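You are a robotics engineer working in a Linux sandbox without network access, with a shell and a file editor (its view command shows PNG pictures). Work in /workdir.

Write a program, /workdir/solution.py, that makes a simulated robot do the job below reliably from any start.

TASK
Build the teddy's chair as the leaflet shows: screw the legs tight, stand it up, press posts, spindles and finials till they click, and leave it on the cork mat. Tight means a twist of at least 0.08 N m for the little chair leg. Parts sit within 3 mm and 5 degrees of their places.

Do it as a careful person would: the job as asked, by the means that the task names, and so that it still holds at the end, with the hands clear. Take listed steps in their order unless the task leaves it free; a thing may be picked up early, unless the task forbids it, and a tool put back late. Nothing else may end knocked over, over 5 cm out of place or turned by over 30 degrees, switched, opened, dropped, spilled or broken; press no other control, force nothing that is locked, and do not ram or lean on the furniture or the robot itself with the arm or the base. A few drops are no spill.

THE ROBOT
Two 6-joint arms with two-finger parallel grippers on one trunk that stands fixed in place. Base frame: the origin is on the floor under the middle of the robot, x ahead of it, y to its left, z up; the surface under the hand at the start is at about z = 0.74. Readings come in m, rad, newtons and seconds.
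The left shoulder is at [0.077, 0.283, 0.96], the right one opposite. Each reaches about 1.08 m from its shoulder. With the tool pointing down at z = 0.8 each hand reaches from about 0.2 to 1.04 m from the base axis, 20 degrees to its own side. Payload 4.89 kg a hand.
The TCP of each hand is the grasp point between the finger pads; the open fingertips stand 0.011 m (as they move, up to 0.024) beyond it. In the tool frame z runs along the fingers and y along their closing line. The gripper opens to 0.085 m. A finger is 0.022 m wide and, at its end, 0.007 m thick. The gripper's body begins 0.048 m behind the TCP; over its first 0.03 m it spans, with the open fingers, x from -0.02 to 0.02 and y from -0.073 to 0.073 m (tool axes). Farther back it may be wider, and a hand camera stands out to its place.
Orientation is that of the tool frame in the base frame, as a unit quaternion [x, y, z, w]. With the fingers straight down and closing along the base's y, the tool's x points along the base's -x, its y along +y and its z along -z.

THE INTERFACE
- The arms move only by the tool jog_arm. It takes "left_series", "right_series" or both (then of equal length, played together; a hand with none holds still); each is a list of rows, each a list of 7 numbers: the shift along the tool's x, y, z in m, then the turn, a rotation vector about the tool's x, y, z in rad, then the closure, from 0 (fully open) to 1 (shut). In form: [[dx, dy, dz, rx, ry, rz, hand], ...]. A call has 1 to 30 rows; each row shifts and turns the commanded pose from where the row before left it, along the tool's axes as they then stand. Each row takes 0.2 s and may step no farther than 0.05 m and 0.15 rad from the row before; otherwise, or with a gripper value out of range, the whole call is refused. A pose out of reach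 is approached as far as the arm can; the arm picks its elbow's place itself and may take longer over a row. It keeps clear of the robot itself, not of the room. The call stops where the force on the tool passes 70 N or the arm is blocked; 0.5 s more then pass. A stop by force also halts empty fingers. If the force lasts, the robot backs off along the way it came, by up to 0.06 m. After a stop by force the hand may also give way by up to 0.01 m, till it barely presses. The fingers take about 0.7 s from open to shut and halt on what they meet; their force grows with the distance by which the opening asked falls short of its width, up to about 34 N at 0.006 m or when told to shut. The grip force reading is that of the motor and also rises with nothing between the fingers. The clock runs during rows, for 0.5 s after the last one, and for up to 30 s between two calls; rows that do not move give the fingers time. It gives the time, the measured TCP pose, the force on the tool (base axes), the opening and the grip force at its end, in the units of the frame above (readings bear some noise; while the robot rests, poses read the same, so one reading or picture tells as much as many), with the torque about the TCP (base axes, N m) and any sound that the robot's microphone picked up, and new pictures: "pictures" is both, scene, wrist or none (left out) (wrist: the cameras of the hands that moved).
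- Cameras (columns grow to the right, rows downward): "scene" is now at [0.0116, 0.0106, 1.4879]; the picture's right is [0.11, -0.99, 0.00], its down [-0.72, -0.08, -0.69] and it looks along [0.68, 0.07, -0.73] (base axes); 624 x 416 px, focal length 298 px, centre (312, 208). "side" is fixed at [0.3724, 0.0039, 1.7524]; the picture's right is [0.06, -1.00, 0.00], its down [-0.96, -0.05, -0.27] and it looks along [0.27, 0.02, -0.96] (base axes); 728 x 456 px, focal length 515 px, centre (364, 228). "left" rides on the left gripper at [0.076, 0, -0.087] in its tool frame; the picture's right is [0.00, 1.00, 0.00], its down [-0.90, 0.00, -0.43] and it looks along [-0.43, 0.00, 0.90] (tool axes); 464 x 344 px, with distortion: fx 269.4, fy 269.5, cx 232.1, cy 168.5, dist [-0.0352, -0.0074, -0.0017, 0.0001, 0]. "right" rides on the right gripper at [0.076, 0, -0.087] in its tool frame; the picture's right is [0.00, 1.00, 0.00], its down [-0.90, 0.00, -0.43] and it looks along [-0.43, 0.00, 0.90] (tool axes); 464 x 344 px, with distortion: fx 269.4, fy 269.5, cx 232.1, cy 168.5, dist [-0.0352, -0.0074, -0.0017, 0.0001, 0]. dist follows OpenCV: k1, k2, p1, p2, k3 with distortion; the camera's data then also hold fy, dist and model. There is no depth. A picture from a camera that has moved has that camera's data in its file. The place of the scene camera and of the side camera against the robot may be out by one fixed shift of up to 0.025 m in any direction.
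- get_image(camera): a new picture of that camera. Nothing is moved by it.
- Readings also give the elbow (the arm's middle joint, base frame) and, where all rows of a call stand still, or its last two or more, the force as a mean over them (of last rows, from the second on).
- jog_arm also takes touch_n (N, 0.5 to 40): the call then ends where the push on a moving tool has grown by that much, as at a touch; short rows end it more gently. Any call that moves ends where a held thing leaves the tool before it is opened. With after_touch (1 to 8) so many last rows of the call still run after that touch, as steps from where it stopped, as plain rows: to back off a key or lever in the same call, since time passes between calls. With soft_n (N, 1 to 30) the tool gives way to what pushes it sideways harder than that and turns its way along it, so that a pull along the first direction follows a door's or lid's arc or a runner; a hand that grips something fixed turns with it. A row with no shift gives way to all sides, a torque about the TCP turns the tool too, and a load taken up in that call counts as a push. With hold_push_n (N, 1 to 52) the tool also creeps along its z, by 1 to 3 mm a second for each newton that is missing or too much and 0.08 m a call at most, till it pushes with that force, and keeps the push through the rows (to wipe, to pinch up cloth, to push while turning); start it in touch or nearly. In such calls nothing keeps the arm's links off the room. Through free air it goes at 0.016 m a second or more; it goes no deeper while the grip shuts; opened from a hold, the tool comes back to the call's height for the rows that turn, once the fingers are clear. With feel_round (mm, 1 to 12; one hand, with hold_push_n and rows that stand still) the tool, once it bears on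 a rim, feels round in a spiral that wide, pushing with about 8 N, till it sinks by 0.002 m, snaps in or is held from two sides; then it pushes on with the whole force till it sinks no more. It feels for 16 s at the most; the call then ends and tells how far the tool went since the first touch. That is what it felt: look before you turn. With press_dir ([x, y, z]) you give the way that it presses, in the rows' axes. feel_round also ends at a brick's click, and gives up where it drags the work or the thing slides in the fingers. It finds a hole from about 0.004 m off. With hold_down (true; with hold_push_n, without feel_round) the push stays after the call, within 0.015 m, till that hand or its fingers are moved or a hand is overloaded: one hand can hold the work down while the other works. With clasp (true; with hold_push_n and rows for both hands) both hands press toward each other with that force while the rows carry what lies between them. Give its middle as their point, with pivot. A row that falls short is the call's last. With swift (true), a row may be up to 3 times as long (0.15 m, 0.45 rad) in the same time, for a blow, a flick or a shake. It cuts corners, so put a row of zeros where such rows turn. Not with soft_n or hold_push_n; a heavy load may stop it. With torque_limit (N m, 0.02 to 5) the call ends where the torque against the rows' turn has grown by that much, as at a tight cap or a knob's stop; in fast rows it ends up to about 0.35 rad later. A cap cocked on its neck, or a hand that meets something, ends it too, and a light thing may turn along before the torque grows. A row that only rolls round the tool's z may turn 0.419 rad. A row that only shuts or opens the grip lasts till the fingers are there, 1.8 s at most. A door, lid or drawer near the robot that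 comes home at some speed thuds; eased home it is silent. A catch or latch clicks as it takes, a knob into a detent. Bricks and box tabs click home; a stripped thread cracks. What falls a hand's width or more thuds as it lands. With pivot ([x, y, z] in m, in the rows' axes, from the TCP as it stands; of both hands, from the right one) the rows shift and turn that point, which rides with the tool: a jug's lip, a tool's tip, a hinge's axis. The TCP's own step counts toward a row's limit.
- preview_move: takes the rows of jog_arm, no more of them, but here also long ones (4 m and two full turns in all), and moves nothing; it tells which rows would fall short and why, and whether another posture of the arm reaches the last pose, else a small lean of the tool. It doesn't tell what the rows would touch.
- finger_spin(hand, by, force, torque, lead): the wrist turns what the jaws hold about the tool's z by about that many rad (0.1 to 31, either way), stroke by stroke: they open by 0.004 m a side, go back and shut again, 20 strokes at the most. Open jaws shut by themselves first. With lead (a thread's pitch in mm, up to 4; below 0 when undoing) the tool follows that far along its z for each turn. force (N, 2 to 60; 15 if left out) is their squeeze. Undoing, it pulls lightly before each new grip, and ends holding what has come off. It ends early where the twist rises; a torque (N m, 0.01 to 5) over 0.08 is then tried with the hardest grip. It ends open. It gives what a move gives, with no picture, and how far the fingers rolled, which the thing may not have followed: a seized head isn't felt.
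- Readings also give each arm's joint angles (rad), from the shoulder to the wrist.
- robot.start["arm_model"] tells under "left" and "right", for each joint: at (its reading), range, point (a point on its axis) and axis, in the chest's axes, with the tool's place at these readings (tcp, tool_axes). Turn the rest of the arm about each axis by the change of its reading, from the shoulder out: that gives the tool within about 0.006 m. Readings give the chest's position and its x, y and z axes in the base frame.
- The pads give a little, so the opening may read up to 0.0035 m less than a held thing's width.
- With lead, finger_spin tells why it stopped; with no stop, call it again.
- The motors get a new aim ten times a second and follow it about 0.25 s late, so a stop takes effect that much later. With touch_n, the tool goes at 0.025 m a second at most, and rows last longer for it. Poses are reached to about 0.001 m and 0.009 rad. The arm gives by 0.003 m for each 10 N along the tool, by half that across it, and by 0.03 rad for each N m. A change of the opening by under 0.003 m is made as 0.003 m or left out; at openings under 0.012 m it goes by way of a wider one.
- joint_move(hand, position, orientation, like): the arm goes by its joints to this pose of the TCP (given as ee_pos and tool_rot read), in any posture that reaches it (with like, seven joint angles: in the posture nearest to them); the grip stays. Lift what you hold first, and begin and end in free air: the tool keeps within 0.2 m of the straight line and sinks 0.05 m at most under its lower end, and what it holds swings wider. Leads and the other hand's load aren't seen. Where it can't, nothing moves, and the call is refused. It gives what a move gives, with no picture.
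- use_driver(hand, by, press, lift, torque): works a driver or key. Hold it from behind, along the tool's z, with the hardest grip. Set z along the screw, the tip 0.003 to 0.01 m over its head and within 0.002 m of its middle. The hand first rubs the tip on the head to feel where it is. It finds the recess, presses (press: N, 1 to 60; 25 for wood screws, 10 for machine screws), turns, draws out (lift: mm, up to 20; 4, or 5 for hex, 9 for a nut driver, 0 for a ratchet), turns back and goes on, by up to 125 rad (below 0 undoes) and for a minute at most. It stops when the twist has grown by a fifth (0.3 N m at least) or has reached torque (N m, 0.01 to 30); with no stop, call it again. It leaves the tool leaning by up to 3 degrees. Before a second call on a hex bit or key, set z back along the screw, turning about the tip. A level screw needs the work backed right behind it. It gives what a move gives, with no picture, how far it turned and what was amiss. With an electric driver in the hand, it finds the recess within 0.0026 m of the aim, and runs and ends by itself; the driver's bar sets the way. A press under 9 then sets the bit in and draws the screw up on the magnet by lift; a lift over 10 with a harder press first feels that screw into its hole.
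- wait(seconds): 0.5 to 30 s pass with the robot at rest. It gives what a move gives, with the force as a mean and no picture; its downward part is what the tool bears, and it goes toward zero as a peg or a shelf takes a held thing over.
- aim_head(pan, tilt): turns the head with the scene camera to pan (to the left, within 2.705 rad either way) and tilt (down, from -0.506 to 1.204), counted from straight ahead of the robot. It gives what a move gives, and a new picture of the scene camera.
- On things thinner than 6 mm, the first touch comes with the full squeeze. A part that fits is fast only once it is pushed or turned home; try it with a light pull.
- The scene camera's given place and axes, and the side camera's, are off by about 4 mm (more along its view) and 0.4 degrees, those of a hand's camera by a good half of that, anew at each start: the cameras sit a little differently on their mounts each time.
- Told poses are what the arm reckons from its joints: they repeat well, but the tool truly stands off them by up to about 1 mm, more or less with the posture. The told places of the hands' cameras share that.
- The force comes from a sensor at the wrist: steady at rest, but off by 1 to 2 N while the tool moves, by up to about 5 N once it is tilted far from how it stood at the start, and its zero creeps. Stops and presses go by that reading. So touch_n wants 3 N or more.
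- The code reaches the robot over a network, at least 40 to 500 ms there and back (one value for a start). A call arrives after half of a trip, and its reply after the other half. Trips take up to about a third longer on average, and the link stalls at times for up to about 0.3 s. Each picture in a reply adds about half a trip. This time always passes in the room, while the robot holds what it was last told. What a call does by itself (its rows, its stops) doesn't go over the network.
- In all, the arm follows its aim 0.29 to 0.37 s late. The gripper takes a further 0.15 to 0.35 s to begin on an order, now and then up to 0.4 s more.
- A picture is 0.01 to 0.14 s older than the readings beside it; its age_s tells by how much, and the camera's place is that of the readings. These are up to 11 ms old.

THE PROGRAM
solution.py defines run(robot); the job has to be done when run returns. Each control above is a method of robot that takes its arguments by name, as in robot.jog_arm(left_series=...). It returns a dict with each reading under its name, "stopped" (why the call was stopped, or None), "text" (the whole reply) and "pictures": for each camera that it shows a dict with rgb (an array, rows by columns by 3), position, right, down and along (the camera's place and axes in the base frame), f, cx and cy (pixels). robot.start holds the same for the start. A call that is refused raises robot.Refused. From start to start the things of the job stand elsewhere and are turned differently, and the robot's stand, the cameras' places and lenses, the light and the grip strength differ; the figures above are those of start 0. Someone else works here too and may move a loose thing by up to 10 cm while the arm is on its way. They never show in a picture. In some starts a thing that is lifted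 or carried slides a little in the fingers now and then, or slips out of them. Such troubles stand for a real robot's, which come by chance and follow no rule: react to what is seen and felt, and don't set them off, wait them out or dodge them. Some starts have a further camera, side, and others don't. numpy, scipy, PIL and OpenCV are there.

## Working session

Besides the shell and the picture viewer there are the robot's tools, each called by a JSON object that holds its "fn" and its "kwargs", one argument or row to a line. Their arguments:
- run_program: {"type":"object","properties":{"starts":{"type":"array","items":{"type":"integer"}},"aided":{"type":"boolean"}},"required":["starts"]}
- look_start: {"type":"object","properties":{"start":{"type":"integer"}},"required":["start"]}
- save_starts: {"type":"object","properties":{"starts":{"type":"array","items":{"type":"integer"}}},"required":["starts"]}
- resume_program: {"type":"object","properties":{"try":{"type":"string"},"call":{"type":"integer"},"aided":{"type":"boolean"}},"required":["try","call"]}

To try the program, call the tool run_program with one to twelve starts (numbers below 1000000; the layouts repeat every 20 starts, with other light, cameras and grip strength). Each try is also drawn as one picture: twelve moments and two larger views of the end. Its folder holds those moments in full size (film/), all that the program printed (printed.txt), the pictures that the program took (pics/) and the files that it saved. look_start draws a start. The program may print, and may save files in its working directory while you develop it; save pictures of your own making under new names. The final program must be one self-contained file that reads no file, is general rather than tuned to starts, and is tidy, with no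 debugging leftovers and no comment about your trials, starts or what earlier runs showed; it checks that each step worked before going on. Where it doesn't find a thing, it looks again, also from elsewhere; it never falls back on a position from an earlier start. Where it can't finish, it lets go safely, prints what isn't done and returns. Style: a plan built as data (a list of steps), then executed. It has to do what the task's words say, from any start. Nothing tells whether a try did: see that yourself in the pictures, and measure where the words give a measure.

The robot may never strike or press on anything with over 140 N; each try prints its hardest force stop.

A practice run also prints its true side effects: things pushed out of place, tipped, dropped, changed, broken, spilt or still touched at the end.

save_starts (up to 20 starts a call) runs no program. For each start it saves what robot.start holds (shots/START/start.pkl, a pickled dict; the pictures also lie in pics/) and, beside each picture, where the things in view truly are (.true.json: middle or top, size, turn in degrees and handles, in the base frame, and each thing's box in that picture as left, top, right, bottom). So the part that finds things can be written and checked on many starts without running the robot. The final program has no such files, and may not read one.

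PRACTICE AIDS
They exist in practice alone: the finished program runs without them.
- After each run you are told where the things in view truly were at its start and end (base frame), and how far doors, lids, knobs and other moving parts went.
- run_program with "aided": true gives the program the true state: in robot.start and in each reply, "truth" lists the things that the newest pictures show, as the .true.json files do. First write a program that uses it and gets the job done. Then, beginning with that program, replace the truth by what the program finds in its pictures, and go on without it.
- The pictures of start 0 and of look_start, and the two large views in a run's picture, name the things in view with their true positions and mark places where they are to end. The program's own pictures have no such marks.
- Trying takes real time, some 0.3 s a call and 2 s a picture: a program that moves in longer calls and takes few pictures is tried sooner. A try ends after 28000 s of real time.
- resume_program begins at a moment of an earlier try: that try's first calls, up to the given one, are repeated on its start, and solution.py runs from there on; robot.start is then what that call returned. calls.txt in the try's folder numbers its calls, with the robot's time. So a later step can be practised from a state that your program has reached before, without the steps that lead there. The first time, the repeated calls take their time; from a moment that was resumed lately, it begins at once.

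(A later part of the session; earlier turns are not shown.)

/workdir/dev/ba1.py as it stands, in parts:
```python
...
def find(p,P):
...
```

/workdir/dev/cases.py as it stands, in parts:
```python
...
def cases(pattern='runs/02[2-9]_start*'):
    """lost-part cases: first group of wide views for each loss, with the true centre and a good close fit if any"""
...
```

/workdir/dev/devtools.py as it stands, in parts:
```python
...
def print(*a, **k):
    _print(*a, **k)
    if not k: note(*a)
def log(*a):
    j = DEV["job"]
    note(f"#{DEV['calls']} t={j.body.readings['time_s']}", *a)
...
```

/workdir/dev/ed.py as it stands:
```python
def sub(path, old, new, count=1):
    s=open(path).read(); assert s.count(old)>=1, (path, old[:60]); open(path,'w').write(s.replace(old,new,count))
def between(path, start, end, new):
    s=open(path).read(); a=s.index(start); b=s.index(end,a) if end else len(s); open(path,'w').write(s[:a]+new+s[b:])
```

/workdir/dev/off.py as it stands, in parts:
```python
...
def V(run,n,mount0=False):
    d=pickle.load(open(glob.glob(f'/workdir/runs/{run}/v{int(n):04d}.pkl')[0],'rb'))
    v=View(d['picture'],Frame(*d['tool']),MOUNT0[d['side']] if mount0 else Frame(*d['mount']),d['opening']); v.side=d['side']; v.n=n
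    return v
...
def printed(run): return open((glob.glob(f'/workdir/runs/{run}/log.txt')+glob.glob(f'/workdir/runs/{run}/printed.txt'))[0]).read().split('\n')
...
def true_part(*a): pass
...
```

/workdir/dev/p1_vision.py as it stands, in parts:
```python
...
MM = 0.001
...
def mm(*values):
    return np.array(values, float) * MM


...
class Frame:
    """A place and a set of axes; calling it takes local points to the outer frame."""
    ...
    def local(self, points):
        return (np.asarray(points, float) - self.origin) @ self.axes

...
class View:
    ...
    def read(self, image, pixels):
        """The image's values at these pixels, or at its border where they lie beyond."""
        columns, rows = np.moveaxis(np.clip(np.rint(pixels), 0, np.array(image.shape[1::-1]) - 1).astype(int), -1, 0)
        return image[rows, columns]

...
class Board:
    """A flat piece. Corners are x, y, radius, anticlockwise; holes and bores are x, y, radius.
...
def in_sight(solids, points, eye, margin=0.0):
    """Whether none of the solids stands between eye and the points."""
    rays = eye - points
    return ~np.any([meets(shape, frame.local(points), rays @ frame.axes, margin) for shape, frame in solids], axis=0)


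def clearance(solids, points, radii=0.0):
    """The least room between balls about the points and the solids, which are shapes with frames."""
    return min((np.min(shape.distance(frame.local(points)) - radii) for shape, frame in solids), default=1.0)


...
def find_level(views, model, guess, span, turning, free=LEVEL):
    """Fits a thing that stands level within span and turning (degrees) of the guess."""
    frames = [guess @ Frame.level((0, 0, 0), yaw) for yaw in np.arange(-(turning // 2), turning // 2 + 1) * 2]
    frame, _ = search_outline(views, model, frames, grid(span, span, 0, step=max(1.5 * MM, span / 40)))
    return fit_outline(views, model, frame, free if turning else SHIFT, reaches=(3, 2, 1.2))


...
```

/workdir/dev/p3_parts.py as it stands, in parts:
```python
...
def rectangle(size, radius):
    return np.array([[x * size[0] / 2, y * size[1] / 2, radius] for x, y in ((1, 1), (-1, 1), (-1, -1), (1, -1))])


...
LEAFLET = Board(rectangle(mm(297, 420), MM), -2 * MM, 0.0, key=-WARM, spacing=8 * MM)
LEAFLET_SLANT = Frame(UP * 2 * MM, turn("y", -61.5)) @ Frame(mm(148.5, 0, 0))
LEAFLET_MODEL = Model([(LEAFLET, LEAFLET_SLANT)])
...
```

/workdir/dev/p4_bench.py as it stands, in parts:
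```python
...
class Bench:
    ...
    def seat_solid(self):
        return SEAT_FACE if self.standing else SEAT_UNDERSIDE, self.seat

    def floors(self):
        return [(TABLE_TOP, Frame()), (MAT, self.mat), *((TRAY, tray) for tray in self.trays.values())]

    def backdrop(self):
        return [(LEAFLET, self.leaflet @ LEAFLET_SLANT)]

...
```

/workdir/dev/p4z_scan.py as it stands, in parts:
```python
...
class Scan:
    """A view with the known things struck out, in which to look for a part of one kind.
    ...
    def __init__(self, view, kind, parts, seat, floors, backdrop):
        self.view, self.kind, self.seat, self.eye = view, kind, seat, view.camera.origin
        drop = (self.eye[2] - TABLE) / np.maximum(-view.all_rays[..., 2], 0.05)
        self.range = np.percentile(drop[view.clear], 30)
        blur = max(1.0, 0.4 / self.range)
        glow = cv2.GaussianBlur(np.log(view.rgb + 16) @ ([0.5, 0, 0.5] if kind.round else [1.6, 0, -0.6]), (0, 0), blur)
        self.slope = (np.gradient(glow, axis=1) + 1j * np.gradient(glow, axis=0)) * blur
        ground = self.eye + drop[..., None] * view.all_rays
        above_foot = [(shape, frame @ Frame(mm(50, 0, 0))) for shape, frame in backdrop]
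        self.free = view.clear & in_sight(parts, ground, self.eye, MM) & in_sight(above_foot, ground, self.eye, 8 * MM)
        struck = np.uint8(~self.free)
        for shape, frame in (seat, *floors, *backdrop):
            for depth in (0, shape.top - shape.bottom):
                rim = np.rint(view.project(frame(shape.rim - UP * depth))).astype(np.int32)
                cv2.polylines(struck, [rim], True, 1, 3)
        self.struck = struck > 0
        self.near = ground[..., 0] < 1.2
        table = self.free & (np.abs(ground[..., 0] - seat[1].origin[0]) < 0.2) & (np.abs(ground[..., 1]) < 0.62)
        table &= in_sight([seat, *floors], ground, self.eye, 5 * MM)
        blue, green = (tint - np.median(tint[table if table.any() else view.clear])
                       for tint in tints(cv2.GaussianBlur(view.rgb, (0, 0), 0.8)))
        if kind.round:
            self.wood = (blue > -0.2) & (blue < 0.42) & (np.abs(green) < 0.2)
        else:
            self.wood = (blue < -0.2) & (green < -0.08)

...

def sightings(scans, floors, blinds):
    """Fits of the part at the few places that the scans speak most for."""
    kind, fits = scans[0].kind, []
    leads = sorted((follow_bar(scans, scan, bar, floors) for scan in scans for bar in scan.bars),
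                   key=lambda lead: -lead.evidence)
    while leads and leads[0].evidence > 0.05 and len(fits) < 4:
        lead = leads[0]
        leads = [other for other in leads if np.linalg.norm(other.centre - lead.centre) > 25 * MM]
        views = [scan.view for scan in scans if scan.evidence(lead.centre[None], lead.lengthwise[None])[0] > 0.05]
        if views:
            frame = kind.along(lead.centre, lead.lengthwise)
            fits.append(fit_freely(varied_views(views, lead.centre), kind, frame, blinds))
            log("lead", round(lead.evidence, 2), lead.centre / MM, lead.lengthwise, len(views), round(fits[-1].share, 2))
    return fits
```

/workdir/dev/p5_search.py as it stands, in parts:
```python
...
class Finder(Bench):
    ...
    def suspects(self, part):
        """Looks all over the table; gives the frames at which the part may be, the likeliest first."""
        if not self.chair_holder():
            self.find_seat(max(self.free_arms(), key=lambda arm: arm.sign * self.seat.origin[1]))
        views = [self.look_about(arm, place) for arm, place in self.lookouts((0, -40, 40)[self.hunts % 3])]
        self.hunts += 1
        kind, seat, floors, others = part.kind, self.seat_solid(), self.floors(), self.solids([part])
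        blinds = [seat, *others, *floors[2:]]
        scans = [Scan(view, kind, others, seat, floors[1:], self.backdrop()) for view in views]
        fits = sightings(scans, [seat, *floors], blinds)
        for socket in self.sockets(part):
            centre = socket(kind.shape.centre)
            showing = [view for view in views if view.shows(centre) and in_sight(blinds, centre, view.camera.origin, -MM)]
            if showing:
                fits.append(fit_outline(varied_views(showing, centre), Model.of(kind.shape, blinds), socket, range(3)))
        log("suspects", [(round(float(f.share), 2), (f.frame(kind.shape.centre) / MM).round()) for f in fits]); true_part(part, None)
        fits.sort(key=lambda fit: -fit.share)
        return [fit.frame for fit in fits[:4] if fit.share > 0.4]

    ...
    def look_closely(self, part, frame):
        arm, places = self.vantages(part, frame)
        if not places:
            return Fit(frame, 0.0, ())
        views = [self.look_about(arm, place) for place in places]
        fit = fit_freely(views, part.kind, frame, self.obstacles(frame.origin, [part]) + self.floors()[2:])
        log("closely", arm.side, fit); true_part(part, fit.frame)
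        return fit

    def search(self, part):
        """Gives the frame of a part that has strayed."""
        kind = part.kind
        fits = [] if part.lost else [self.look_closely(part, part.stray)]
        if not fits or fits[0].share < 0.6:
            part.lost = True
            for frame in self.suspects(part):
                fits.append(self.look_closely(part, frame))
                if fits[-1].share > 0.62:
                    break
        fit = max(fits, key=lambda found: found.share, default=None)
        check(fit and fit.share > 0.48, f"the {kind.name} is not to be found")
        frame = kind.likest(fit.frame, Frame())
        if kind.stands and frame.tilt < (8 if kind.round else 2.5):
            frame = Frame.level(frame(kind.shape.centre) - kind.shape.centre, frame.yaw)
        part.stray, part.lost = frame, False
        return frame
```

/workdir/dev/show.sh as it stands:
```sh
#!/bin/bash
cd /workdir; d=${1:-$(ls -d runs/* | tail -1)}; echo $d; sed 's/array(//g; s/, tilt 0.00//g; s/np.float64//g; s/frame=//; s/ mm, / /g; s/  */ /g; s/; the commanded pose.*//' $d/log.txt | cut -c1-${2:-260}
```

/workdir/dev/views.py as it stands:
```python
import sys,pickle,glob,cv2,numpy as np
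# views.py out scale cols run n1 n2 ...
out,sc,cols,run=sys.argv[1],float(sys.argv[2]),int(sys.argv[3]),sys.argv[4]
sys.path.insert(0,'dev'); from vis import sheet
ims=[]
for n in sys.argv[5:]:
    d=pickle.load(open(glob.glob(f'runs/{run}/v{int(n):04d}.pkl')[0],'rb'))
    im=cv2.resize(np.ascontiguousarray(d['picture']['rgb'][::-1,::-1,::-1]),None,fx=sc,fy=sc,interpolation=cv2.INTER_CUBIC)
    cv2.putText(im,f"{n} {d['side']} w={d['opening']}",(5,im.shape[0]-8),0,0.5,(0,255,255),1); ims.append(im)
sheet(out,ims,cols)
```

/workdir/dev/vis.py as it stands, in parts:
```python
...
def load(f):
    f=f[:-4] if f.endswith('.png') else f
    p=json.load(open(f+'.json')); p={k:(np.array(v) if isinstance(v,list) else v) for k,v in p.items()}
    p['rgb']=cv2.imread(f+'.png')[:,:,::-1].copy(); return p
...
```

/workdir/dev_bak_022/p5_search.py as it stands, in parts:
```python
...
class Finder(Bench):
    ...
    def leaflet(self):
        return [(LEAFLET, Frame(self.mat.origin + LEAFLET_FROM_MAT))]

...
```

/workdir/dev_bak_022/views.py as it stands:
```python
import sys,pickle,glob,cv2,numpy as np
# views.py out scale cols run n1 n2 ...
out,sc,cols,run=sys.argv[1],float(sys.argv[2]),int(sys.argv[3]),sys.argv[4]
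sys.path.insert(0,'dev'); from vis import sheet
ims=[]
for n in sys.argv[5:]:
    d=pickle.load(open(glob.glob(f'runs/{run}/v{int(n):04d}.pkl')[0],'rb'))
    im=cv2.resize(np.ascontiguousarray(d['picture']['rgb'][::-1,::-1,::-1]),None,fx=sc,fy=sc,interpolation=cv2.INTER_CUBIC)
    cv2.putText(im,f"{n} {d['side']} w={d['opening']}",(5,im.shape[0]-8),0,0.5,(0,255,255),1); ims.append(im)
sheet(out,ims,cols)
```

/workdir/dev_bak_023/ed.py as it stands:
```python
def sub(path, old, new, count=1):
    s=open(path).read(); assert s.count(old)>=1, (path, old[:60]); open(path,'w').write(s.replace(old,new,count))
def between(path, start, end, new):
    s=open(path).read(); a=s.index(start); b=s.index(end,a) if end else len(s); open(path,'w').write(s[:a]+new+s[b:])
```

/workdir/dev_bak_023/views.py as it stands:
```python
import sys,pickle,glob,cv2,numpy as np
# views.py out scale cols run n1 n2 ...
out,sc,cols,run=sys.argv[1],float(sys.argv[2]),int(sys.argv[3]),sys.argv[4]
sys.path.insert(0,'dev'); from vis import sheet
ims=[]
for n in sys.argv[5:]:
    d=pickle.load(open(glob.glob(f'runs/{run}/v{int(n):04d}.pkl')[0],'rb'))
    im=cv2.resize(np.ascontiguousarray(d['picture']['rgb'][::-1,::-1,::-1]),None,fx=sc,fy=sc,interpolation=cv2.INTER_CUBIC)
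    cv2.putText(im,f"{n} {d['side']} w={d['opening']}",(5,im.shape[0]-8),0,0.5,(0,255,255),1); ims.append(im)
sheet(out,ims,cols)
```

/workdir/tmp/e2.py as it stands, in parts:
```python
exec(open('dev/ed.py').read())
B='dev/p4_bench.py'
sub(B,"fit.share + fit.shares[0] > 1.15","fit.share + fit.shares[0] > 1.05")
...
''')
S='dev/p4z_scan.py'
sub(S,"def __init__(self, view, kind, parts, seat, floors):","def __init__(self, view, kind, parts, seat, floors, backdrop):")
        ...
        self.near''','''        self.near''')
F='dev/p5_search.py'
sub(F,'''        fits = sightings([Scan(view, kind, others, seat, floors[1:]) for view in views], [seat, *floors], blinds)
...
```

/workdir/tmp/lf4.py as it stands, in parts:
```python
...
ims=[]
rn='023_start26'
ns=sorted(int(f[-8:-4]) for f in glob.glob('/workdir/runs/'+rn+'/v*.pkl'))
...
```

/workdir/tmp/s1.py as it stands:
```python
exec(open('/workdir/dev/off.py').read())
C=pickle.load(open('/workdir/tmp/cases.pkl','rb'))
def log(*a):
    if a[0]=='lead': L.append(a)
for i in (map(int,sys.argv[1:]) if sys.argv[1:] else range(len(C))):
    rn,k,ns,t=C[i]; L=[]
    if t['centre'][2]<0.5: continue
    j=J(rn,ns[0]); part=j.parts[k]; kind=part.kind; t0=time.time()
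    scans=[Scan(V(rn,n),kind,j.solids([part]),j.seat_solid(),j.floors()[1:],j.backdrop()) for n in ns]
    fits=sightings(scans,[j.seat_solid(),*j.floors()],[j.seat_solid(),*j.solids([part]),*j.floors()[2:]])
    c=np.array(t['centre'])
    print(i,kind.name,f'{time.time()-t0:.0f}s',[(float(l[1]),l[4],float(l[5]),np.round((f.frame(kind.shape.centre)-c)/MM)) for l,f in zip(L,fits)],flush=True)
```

View /workdir/tmp/a.png

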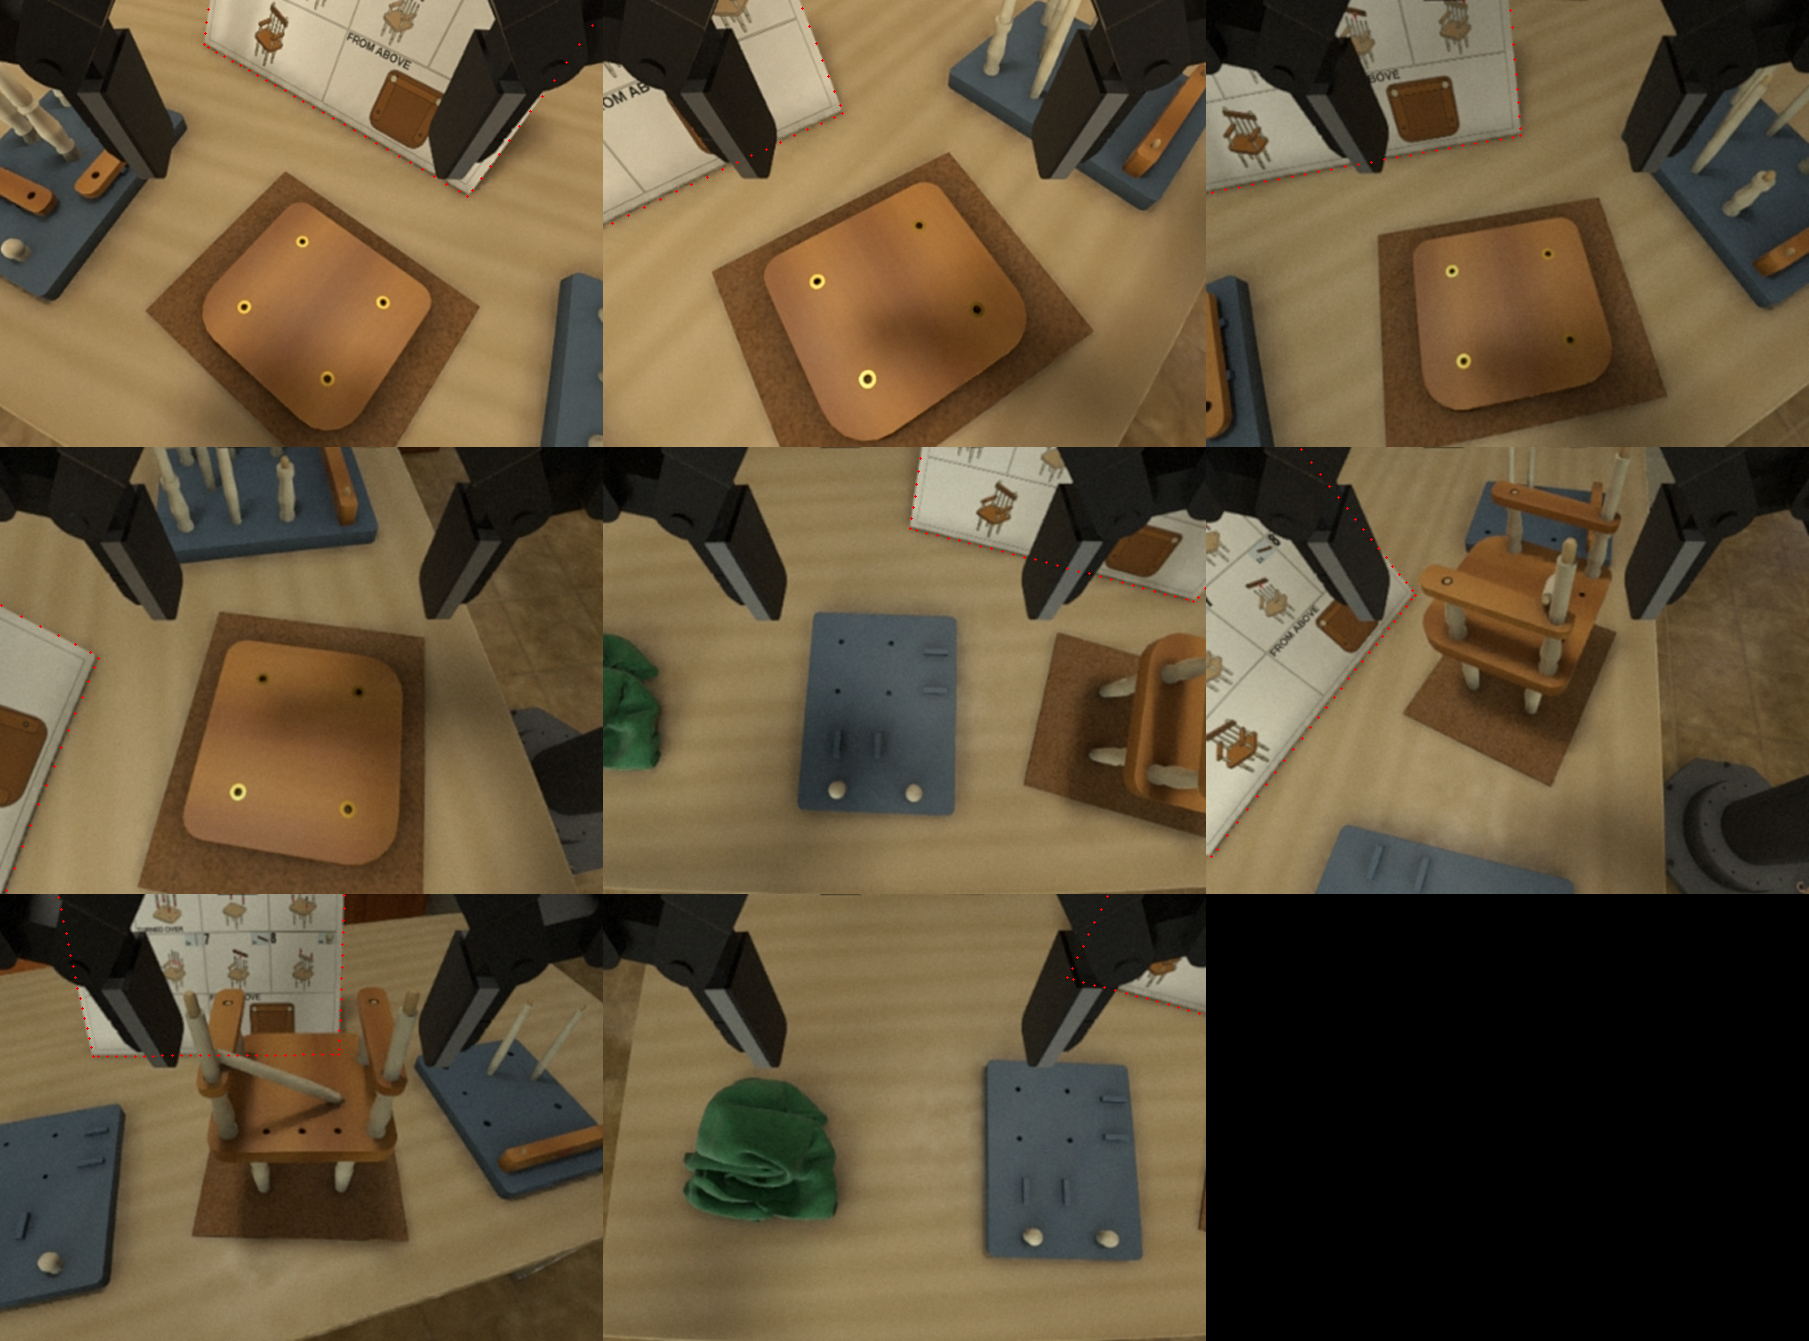

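```bash
cd /workdir; cat > tmp/e3.py <<'EOF'
exec(open('dev/ed.py').read())
S='dev/p4z_scan.py'
between(S,"        above_foot = ","        struck = np.uint8",'''        margin, printed = ([(shape, frame @ Frame(mm(x, 0, 0))) for shape, frame in backdrop] for x in (6, 50))
        self.free = view.clear & in_sight(parts, ground, self.eye, MM) & in_sight(printed, ground, self.eye, 8 * MM)
''')
sub(S,"for shape, frame in (seat, *floors, *backdrop):","for shape, frame in (seat, *floors, *backdrop, *margin):")
sub(S,'''def sightings(scans, floors, blinds):
    """Fits of the part at the few places that the scans speak most for."""''','''def sightings(scans, floors, backdrop, blinds):
    """Fits of the part at the few places that the scans speak most for, leaving out what is only printed."""''')
sub(S,"        if views:\n","        if views and clearance(backdrop, lead.centre) > kind.girth / 2:\n")
F='dev/p5_search.py'
sub(F,"sightings(scans, [seat, *floors], blinds)","sightings(scans, [seat, *floors], self.backdrop(), blinds)")
sub(F,'''        self.hunts += 1
''','''        self.hunts += 1
        self.leaflet = find_level(views, LEAFLET_MODEL, self.leaflet, 30 * MM, 4).frame
''')
sub('tmp/s1.py',"fits=sightings(scans,[j.seat_solid(),*j.floors()],","fits=sightings(scans,[j.seat_solid(),*j.floors()],j.backdrop(),")
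sub('tmp/s1.py',"    scans=[","    views=[V(rn,n) for n in ns]; old=j.leaflet; j.leaflet=find_level(views, LEAFLET_MODEL, j.leaflet, 30 * MM, 4).frame; print(i,'leaflet',old.local(j.leaflet.origin)/MM)\n    scans=[")
sub('tmp/s1.py',"Scan(V(rn,n),","Scan(v,"); sub('tmp/s1.py',"j.backdrop()) for n in ns]","j.backdrop()) for v in views]")
import pickle
C=pickle.load(open('tmp/cases.pkl','rb'))
C.append(('023_start26',10,[518,520,522,524,526,528,531,533,535,537,539,541],C[27][3]))
pickle.dump(C,open('tmp/cases.pkl','wb'))
EOF
python3 tmp/e3.py
(python3 tmp/s1.py 0 6 15 27 32 > tmp/s1a.txt 2>&1 &) ; python3 tmp/s1.py 1 18 28 9 17 > tmp/s1b.txt 2>&1; sleep 10; sort -n tmp/s1a.txt tmp/s1b.txt | sed 's/array(//g; s/  */ /g' | cut -c1-230
```

```text
0 leaflet [0.25 0.49 0. ]
0 leg 32s [(1.63, 7, 0.83, [ 0., 0., -0.])), (1.14, 6, 0.51, [13., 19., -2.])), (0.55, 5, 0.56, [-12., 6., 22.])), (0.09, 2, 0.51, [ 8., 61., 14.]))]
1 leaflet [7.47 1.32 0. ]
1 short post 38s [(1.49, 7, 0.86, [ 0., -0., 0.])), (0.67, 6, 0.64, [253., 179., -21.])), (0.61, 4, 0.66, [ 2., -0., -7.])), (0.11, 1, 0.59, [276., 385., -9.]))]
6 leaflet [ 0.02 -0.36 0. ]
6 leg 29s [(0.24, 4, 0.56, [ 211., -481., -52.])), (0.23, 2, 0.42, [ 328., -163., -63.])), (0.15, 1, 0.57, [ 215., -479., -71.])), (0.13, 1, 0.59, [-353., -615., -68.]))]
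9 leaflet [ 0.01 -0.28 0. ]
9 short post 32s [(2.29, 6, 0.82, [ 0., -1., 1.])), (0.48, 4, 0.64, [269., 134., -9.])), (0.35, 4, 0.7, [258., 146., -2.])), (0.33, 2, 0.54, [378., 467., -8.]))]
15 leaflet [ 0.29 -0.16 0. ]
15 short post 34s [(0.5, 4, 0.64, [294., 157., -40.])), (0.33, 4, 0.61, [296., 184., -42.])), (0.21, 1, 0.63, [476., 78., -44.])), (0.2, 1, 0.56, [448., 485., -37.]))]
17 leaflet [ 0.05 -0.2 0. ]
17 spindle 34s [(2.8, 6, 0.87, [ 2., -2., -4.])), (0.97, 6, 0.75, [-2., 2., 1.])), (0.51, 3, 0.48, [-11., -11., 29.])), (0.45, 3, 0.49, [-1., -6., 5.]))]
18 back post 32s [(0.35, 4, 0.55, [180., 282., -71.])), (0.29, 3, 0.63, [189., 248., -72.])), (0.17, 1, 0.6, [198., 240., -78.])), (0.11, 1, 0.62, [175., 287., -67.]))]
18 leaflet [ 1.17 -0.66 0. ]
27 leaflet [12.06 0.97 0. ]
27 spindle 32s [(0.61, 8, 0.63, [ 260., -25., -177.])), (0.49, 4, 0.88, [ 0., -1., -0.])), (0.26, 2, 0.55, [ 430., -110., -187.])), (0.12, 1, 0.69, [-423., 352., -191.]))]
28 back post 34s [(2.03, 6, 0.64, [-2., -2., 3.])), (1.64, 6, 0.68, [-1., -1., 1.])), (1.29, 6, 0.55, [-4., -1., 8.])), (0.86, 5, 0.53, [ -5., -82., 14.]))]
28 leaflet [-0.82 1.81 0. ]
32 leaflet [0.83 0.6 0. ]
32 spindle 30s [(0.49, 3, 0.92, [0., 1., 0.])), (0.42, 3, 0.88, [-0., -3., -3.])), (0.26, 3, 0.57, [ 424., -108., -195.])), (0.23, 3, 0.65, [ 410., -160., -199.]))]
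```

```bash
cd /workdir; python3 - <<'EOF'
import glob,re
T=[];F=[]
for f in sorted(glob.glob('runs/02[23]_start*/log.txt')):
    L=open(f).read().split('\n')
    for i,l in enumerate(L):
        if ' closely ' in l:
            s=float(re.search(r'share=(?:np.float64\()?([0-9.]+)',l).group(1))
            nxt=L[i+1]
            ok='TRUEPART [(' in nxt
            pos=re.search(r'\[([-0-9. ]+)\] mm',l).group(1)
            (T if ok else F).append((round(s,2),f.split('/')[1],pos,nxt[:110] if ok else nxt[nxt.find('mine'):][:80]))
print('true',sorted(t[0] for t in T))
for t in sorted(T)[:12]: print(t)
print('false')
for t in sorted(F,reverse=True)[:40]: print(t)
EOF
```

```text
true [0.2, 0.22, 0.22, 0.23, 0.24, 0.24, 0.25, 0.25, 0.25, 0.26, 0.26, 0.27, 0.27, 0.27, 0.27, 0.28, 0.29, 0.29, 0.29, 0.3, 0.3, 0.3, 0.31, 0.31, 0.32, 0.32, 0.37, 0.37, 0.38, 0.39, 0.4, 0.59, 0.59, 0.59, 0.61, 0.73, 0.74, 0.75, 0.76, 0.76, 0.76, 0.77, 0.77, 0.77, 0.78, 0.78, 0.78, 0.79, 0.79, 0.79, 0.79, 0.79, 0.79, 0.79, 0.79, 0.79, 0.79, 0.8, 0.8, 0.8, 0.8, 0.8, 0.8, 0.8, 0.8, 0.8, 0.8, 0.8, 0.81, 0.81, 0.81, 0.81, 0.81, 0.81, 0.81, 0.81, 0.81, 0.81, 0.82, 0.82, 0.82, 0.82, 0.82, 0.82, 0.82, 0.82, 0.82, 0.83, 0.83, 0.83, 0.83, 0.83, 0.83, 0.83, 0.83, 0.83, 0.84, 0.84, 0.84, 0.85, 0.85, 0.85, 0.86, 0.86, 0.86, 0.86, 0.86, 0.86, 0.86, 0.86, 0.86, 0.87, 0.87, 0.87, 0.87, 0.87, 0.87, 0.87, 0.87, 0.88, 0.88, 0.88, 0.89, 0.89, 0.89, 0.89, 0.89, 0.89, 0.89, 0.89, 0.9, 0.9, 0.9, 0.9, 0.9, 0.9, 0.91, 0.91, 0.91, 0.91, 0.91, 0.92, 0.92, 0.92, 0.93, 0.93, 0.93, 0.93, 0.93, 0.93, 0.94, 0.94, 0.94, 0.94, 0.94, 0.95, 0.96, 0.96, 0.96, 0.97, 0.97, 0.97, 0.97, 0.97, 0.97, 0.97, 0.98, 0.98]
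(0.2, '022_start17', ' 671.8 -314.5  758.3', '    TRUEPART [(array([2.7 , 1.26, 4.25]), 6.0, 83)] mine [ 666.3  -254.26  752.75] [-0.09  0.99 -0.09] 95')
(0.22, '022_start15', '757.5 213.  773.5', '    TRUEPART [(array([21.07, -6.31, -8.33]), 149.0, 104)] mine [709.93 240.31 792.33] [-0.82  0.47  0.33] 71')
(0.22, '022_start15', '797.2 194.9 766.8', '    TRUEPART [(array([-18.82,   8.73,   3.27]), 149.0, 104)] mine [749.82 225.27 780.73] [-0.82  0.52  0.24] 7')
(0.23, '022_start6', '642.7  53.4 768.6', '    TRUEPART [(array([-1.7 ,  5.25, -2.07]), 0.0, 89)] mine [641.7   -4.25 775.07] [-0.02 -0.99  0.11] 84')
(0.24, '022_start15', '681.1 256.8 808.1', '    TRUEPART [(array([ 2.39,  3.73, -4.08]), 149.0, 104)] mine [728.61 230.27 788.08] [ 0.82 -0.46 -0.35] 110')
(0.24, '022_start15', '692.1 253.9 802.7', '    TRUEPART [(array([-8.72,  7.46, -0.03]), 149.0, 104)] mine [739.72 226.54 784.03] [ 0.82 -0.47 -0.32] 109')
(0.25, '022_start1', '795.1  93.  751.9', '    TRUEPART [(array([4.76, 6.52, 2.09]), -39.0, 91)] mine [759.24  47.48 748.91] [-0.62 -0.78 -0.05] 93')
(0.25, '022_start15', '682.8 258.3 801.4', '    TRUEPART [(array([-0.93,  3.11, -3.39]), 149.0, 104)] mine [731.93 230.89 787.39] [ 0.85 -0.47 -0.24] 104')
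(0.25, '022_start15', '693.8 256.8 797.4', '    TRUEPART [(array([-10.  ,   6.79,   2.74]), 149.0, 104)] mine [741.   227.21 781.26] [ 0.81 -0.51 -0.28] 1')
(0.26, '022_start1', '797.1  95.  749.5', '    TRUEPART [(array([ 2.41,  4.82, -0.34]), -39.0, 91)] mine [761.59  49.18 751.34] [-0.61 -0.79  0.03] 88')
(0.26, '022_start15', '767.2 209.9 768.5', '    TRUEPART [(array([13.28,  0.36, -3.14]), 149.0, 104)] mine [717.72 233.64 787.14] [-0.85  0.41  0.32] 71')
(0.27, '022_start1', '796.5  94.8 749.8', '    TRUEPART [(array([ 1.58,  5.99, -2.16]), -39.0, 91)] mine [762.42  48.01 753.16] [-0.59 -0.81  0.06] 87')
false
(0.93, '023_start21', '624.6 184.3 760.1', 'mine [624.72 184.31 772.34] [0.01 0.   1.  ] 0')
(0.91, '023_start27', '656.9 291.7 760.1', 'mine [656.92 291.8  772.38] [0.   0.01 1.  ] 0')
(0.87, '023_start28', '604.9 181.7 746.7', 'mine [606.98 169.8  748.78] [ 0.17 -0.97  0.17] 80')
(0.86, '023_start22', '650.4 -14.9 740.2', 'mine [650.29 -15.24 752.46] [-0.01 -0.03  1.  ] 1')
(0.84, '023_start22', '650.  -15.1 740.1', 'mine [650.08 -15.27 752.35] [ 0.01 -0.02  1.  ] 1')
(0.83, '023_start22', '649.6 -15.2 739.7', 'mine [650.02 -15.44 751.95] [ 0.04 -0.02  1.  ] 2')
(0.8, '023_start22', '649.9 -15.4 739.9', 'mine [650.13 -15.45 752.19] [ 0.02 -0.01  1.  ] 1')
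(0.78, '023_start25', '596.2 143.7 740. ', 'mine [596.53 143.73 752.26] [0.03 0.   1.  ] 2')
(0.77, '023_start28', '963.7  27.5 771.4', 'mine [966.85  32.14 760.52] [ 0.26  0.38 -0.89] 153')
(0.75, '023_start28', '963.5  36.  771.5', 'mine [965.65  28.7  761.87] [ 0.18 -0.6  -0.78] 142')
(0.73, '023_start28', '970.3  37.7 771.2', 'mine [972.24  30.51 761.46] [ 0.16 -0.58 -0.8 ] 143')
(0.73, '023_start28', '742.6 443.  749.4', 'mine [754.8  441.56 749.1 ] [ 0.99 -0.12 -0.02] 91')
(0.71, '023_start26', ' 891.4 -100.2  744.5', 'mine [904.7  -40.87 744.68] [0.22 0.98 0.  ] 90')
(0.7, '023_start26', '878.9 -93.3 744.7', 'mine [893.43 -34.37 744.87] [0.24 0.97 0.  ] 90')
(0.69, '023_start28', '973.2  31.6 760.4', 'mine [981.2   38.97 754.8 ] [ 0.65  0.61 -0.46] 117')
(0.69, '023_start26', '881.  -85.4 746.6', 'mine [895.66 -26.44 745.65] [ 0.24  0.97 -0.02] 91')
(0.68, '023_start28', '744.3 448.1 749.5', 'mine [756.48 446.51 749.08] [ 0.99 -0.13 -0.03] 92')
(0.68, '023_start26', '880.4 -79.2 743.5', 'mine [895.14 -20.3  743.83] [0.24 0.97 0.01] 90')
(0.67, '023_start28', '989.6  14.  805. ', 'mine [992.82  22.56 796.91] [ 0.27  0.7  -0.66] 131')
(0.67, '023_start28', '977.7  33.8 773.4', 'mine [979.29  34.42 761.26] [ 0.13  0.05 -0.99] 172')
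(0.67, '023_start26', '893.9 -91.2 743.6', 'mine [906.87 -31.83 744.12] [0.21 0.98 0.01] 89')
(0.67, '023_start26', '882.1 -67.7 742.7', 'mine [896.61  -8.67 743.99] [0.24 0.97 0.02] 89')
(0.67, '023_start26', ' 884.5 -110.6  747.2', 'mine [898.17 -51.43 746.4 ] [ 0.22  0.97 -0.01] 91')
(0.66, '023_start26', '866.4 -91.5 754. ', 'mine [883.46 -33.25 751.35] [ 0.28  0.96 -0.04] 92')
(0.65, '023_start27', '769.7 523.2 740.4', 'mine [769.57 523.01 752.62] [-0.01 -0.01  1.  ] 1')
(0.64, '023_start26', '895.  -82.8 742.5', 'mine [907.68 -23.44 743.85] [0.21 0.98 0.02] 89')
(0.61, '023_start26', '885.4 -77.1 754.1', 'mine [902.29 -18.84 750.34] [ 0.28  0.96 -0.06] 94')
(0.6, '023_start26', '907.9  25.1 736.4', 'mine [895.72 -34.45 735.49] [-0.2  -0.98 -0.02] 91')
(0.6, '023_start26', '897.4  24.  756.4', 'mine [883.21 -34.96 753.62] [-0.23 -0.97 -0.05] 93')
(0.6, '023_start26', ' 864.4 -147.8  761. ', 'mine [ 892.85 -155.99  814.11] [ 0.47 -0.13  0.87] 29')
(0.59, '023_start29', '966.5  50.  747.1', 'mine [969.07 107.76 752.21] [0.04 1.   0.09] 85')
(0.59, '023_start27', '1011.5  -32.2  749.7', 'mine [1005.68  -95.85  747.24] [-0.09 -1.   -0.04] 92')
(0.58, '023_start28', '973.3  36.  753.3', 'mine [981.38  33.24 762.08] [ 0.66 -0.22  0.72] 44')
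(0.58, '023_start27', '1011.1  -45.9  750.2', 'mine [1005.11 -109.48  746.67] [-0.09 -0.99 -0.05] 93')
(0.57, '023_start28', '1026.5 -119.6  829.8', 'mine [1021.36 -112.34  838.19] [-0.42  0.59  0.68] 47')
(0.57, '023_start27', '1002.7 -171.4  748.8', 'mine [1010.16 -107.81  747.28] [ 0.12  0.99 -0.02] 91')
(0.56, '023_start28', '602.3 178.1 757.2', 'mine [606.77 169.13 750.23] [ 0.37 -0.74 -0.57] 125')
(0.56, '023_start27', '1008.3  -42.4  753.5', 'mine [1004.76 -106.05  747.53] [-0.06 -0.99 -0.09] 95')
(0.56, '023_start26', '883.  -92.8 731.5', 'mine [894.67 -33.49 737.12] [0.19 0.98 0.09] 85')
(0.56, '023_start24', ' 975.9 -208.5  746.9', 'mine [ 980.97 -150.69  745.54] [ 0.09  1.   -0.02] 91')
```

```bash
cd /workdir; cat > tmp/e3.py <<'EOF'
exec(open('dev/ed.py').read())
sub('dev/p3_parts.py','''LEAFLET_SLANT =''','''LEAFLET_STAND = Board(rectangle(mm(297, 420), MM), -60 * MM, 0.0, spacing=30 * MM)
LEAFLET_SLANT =''')
sub('dev/p4_bench.py',"return [(LEAFLET, self.leaflet @ LEAFLET_SLANT)]","return [(LEAFLET_STAND, self.leaflet @ LEAFLET_SLANT)]")
F='dev/p5_search.py'
sub(F,'''true_part(part, fit.frame)
        return fit
''','''true_part(part, fit.frame)
        printed = clearance(self.backdrop(), fit.frame(part.kind.shape.centre)) < part.kind.girth / 2
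        return fit._replace(share=0.0) if printed else fit
''')
sub(F,"fits[-1].share > 0.62","fits[-1].share > 0.72")
EOF
python3 tmp/e3.py; bash dev/show.sh runs/023_start30 230 | grep -v "TRUE \[" | tail -22; echo; bash dev/show.sh runs/023_start28 200 | grep -v "TRUE \[" | grep -A60 "STEP 21" | cut -c1-190 | head -75
```

```text
#721 t=1732.7 TROUBLE
#729 t=1757.7 freely [(1.41, 0.59), (1.7, 0.89)]
#729 t=1757.7 closely left Fit([728. -76. 893.6] yaw -63.51, tilt 91.09, share=0.8883248730964467, shares=[0.89]))
 TRUEPART [([-1.01, 0.57, 0.57]), -153.0, 91)] mine [699.01 -22.57 892.43] [-0.48 0.88 -0.02] 91
press in part 11 (spindle): the spindle lies where no hand gets at it
#729 t=1757.7 TROUBLE
#737 t=1782.6 freely [(1.4, 0.62), (1.67, 0.87)]
#737 t=1782.6 closely left Fit([728.3 -76.2 893.7] yaw -63.47, tilt 91.06, share=0.8686868686868687, shares=[0.87]))
 TRUEPART [([-1.34, 0.79, 0.41]), -153.0, 91)] mine [699.34 -22.79 892.59] [-0.48 0.88 -0.02] 91
press in part 11 (spindle): the spindle lies where no hand gets at it
#737 t=1782.6 TROUBLE
#745 t=1807.3 freely [(1.68, 0.86), (1.37, 0.58)]
#745 t=1807.3 closely left Fit([728.2 -76.3 893.7] yaw -63.58, tilt 91.11, share=0.8636363636363636, shares=[0.86]))
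 TRUEPART [([-1.29, 0.85, 0.51]), -153.0, 91)] mine [699.29 -22.85 892.49] [-0.48 0.88 -0.02] 91
press in part 11 (spindle): the spindle lies where no hand gets at it
#745 t=1807.3 TROUBLE
#753 t=1831.9 freely [(1.67, 0.86), (1.35, 0.59)]
#753 t=1831.9 closely left Fit([727.9 -76.1 893.4] yaw -63.34, tilt 91.00, share=0.8636363636363636, shares=[0.86]))
 TRUEPART [([-0.93, 0.69, 0.63]), -153.0, 91)] mine [698.93 -22.69 892.37] [-0.48 0.88 -0.02] 91
press in part 11 (spindle): the spindle lies where no hand gets at it
#753 t=1831.9 TROUBLE
Not done: press in part 11 (spindle); press in part 12 (spindle); press in part 13 (spindle); put on part 14 (top rail); press in part 15 (finial); press in part 16 (finial); look the chair over

#679 t=1483.1 STEP 21 press in part 15 (finial)
#682 t=1490.8 tray 1.0 [ 0.37 -0.18 0. ]
#682 t=1490.8 part finial 0.79 [-0.22 -0.13 0. ] 0.0
#685 t=1496.3 grip 0.0181
#686 t=1498.0 carry 21 [810, 808, 808, 808, 808, 788, 788, 788, 788, 788, 788, 820, 858, 896, 934, 972, 1010, 1048, 1086, 1086, 1094] -45
#686 t=1498.0 INJECT 14 0.21093010354128466 4
press in part 15 (finial): DEV drop
#689 t=1503.4 TROUBLE
#698 t=1522.8 find seat Fit([733.8 -71.9 887.5] yaw 142.60, share=0.7329059829059829, shares=[0.7 , 0. , 0. , 0. , 0. , 0. , 0. , 0. , 0.85, 0. , 0.91, 0. , 0.73, 1. , 0. , 0. , 0.83, 0.78, 
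#724 t=1590.7 freely [(1.15, 0.59), (1.19, 0.63), (1.1, 0.6), (1.01, 0.57)]
#724 t=1590.7 lead 1.58 [609.13 166.96 757.18] [0. 0. 1.] 4 0.63
#724 t=1590.7 freely [(0.87, 0.59), (1.02, 0.61), (1.03, 0.65), (1.0, 0.65)]
#724 t=1590.7 lead 0.89 [992.58 22.28 796.78] [0. 0. 1.] 4 0.65
#724 t=1590.7 freely [(0.77, 0.46), (0.97, 0.65), (0.98, 0.57), (0.79, 0.51)]
#724 t=1590.7 lead 0.26 [966.19 29.87 760.44] [0. 0. 1.] 2 0.57
#724 t=1590.7 freely [(0.78, 0.56), (0.9, 0.59), (0.82, 0.49), (0.83, 0.53)]
#724 t=1590.7 lead 0.25 [1027.3 -116.95 830.36] [0. 0. 1.] 4 0.59
#724 t=1590.7 suspects [(0.63, 0.63, [608., 170., 756.])), (0.65, 0.5, [992., 21., 797.])), (0.57, 0.42, [967., 36., 765.])), (0.59, 0.44, [1031., -115., 830.])), (0.31, 0.31, [638., 234., 7
#731 t=1629.1 freely [(0.92, 0.51), (0.86, 0.46), (0.72, 0.41), (1.01, 0.56)]
#731 t=1629.1 closely left Fit([602.3 178.1 757.2] yaw -69.52, tilt 124.68, share=0.5614035087719298, shares=[0.56]))
 TRUEPART [] mine [606.77 169.13 750.23] [ 0.37 -0.74 -0.57] 125
#736 t=1644.5 freely [(1.17, 0.67), (1.1, 0.73), (1.09, 0.65), (1.03, 0.64)]
#736 t=1644.5 closely right Fit([989.6 14. 805. ] yaw 97.70, tilt 131.28, share=0.6666666666666666, shares=[0.67]))
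 TRUEPART [] mine [992.82 22.56 796.91] [ 0.27 0.7 -0.66] 131
#740 t=1652.9 freely [(0.66, 0.42), (0.84, 0.57), (0.62, 0.44), (0.69, 0.51)]
#740 t=1652.9 closely right Fit([1026.5 -119.6 829.8] yaw -122.63, tilt 46.80, share=0.5666666666666667, shares=[0.57]))
 TRUEPART [] mine [1021.36 -112.34 838.19] [-0.42 0.59 0.68] 47
#744 t=1660.0 freely [(0.79, 0.44), (0.99, 0.64), (0.82, 0.57), (1.03, 0.77)]
#744 t=1660.0 closely right Fit([963.7 27.5 771.4] yaw -131.81, tilt 152.67, share=0.7737226277372263, shares=[0.77]))
 TRUEPART [] mine [966.85 32.14 760.52] [ 0.26 0.38 -0.89] 153
#744 t=1660.0 grasp 18.1 left [-5.65 -2.02 0.11] [0.47 0.17 0.87] [ 0. 0. -0.] (-77.12974917237477, 0.01038886612786083)
#748 t=1673.3 touched [-0.02 -0.59 50.56]
press in part 15 (finial): something is in the way of the finial
#748 t=1673.3 TROUBLE
#758 t=1691.5 freely [(1.18, 0.75), (1.16, 0.78), (0.97, 0.65), (1.15, 0.74)]
#758 t=1691.5 closely left Fit([963.5 36. 771.5] yaw 85.57, tilt 141.52, share=0.75, shares=[0.75]))
 TRUEPART [] mine [965.65 28.7 761.87] [ 0.18 -0.6 -0.78] 142
#758 t=1691.5 grasp 17.9 left [-1.48 2.73 2.41] [ 0.12 -0.23 0.97] [ 0. -0. -0.] (109.06118546706259, 0.008907891701381065)
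#763 t=1708.8 touched [ 0.64 0.8 48.84]
press in part 15 (finial): something is in the way of the finial
#763 t=1708.8 TROUBLE
#774 t=1732.7 freely [(1.04, 0.7), (0.84, 0.52), (1.06, 0.73), (0.77, 0.5)]
#774 t=1732.7 closely right Fit([970.3 37.7 771.2] yaw -143.22, tilt 142.86, share=0.7333333333333333, shares=[0.73]))
 TRUEPART [] mine [972.24 30.51 761.46] [ 0.16 -0.58 -0.8 ] 143
#774 t=1732.7 grasp 18.1 left [ 0. -0. 2.] [-0. 0. 1.] [ 0. -0. -0.] (-50.614394126735746, 0.015717656196005514)
#779 t=1750.9 touched [ 0.36 -0.09 49.17]
press in part 15 (finial): something is in the way of the finial
#779 t=1750.9 TROUBLE
#790 t=1773.1 freely [(0.77, 0.46), (0.75, 0.59), (0.76, 0.53), (0.92, 0.69)]
#790 t=1773.1 closely right Fit([973.2 31.6 760.4] yaw -120.95, tilt 117.32, share=0.6944444444444444, shares=[0.69]))
 TRUEPART [] mine [981.2 38.97 754.8 ] [ 0.65 0.61 -0.46] 117
#790 t=1773.1 grasp 12.1 left [-15.91 -1.94 -10.3 ] [0.96 0.12 0.26] [ 0. 0. -0.] (-108.6187980439978, 0.04301967245481331)
#795 t=1788.8 touched [ 0.13 -0.48 23.73]
press in part 15 (finial): something is in the way of the finial
#795 t=1788.8 TROUBLE
#806 t=1811.6 freely [(1.12, 0.67), (1.05, 0.68), (1.12, 0.7), (1.03, 0.69)]
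#806 t=1811.6 closely right Fit([977.7 33.8 773.4] yaw 39.81, tilt 171.97, share=0.6729559748427673, shares=[0.67]))
 TRUEPART [] mine [979.29 34.42 761.26] [ 0.13 0.05 -0.99] 172
#806 t=1811.6 grasp 17.7 left [0.49 3.07 2.41] [-0.04 -0.26 0.97] [ 0. 0. -0.] (-24.70056119711216, 0.010358907623313707)
#810 t=1825.4 touched [ 0.19 0.41 48.71]
press in part 15 (finial): something is in the way of the finial
```

```bash
cd /workdir; ls runs/023_start30 | grep v07 | tr '\n' ' '; python3 dev/views.py tmp/a.png 1.6 2 023_start30 $(ls runs/023_start30 | grep v07 | tail -2 | sed 's/v0//; s/.pkl//')
```

```text
v0703.pkl v0705.pkl v0711.pkl v0713.pkl v0719.pkl v0721.pkl v0727.pkl v0729.pkl v0735.pkl v0737.pkl v0743.pkl v0745.pkl v0751.pkl v0753.pkl 
```

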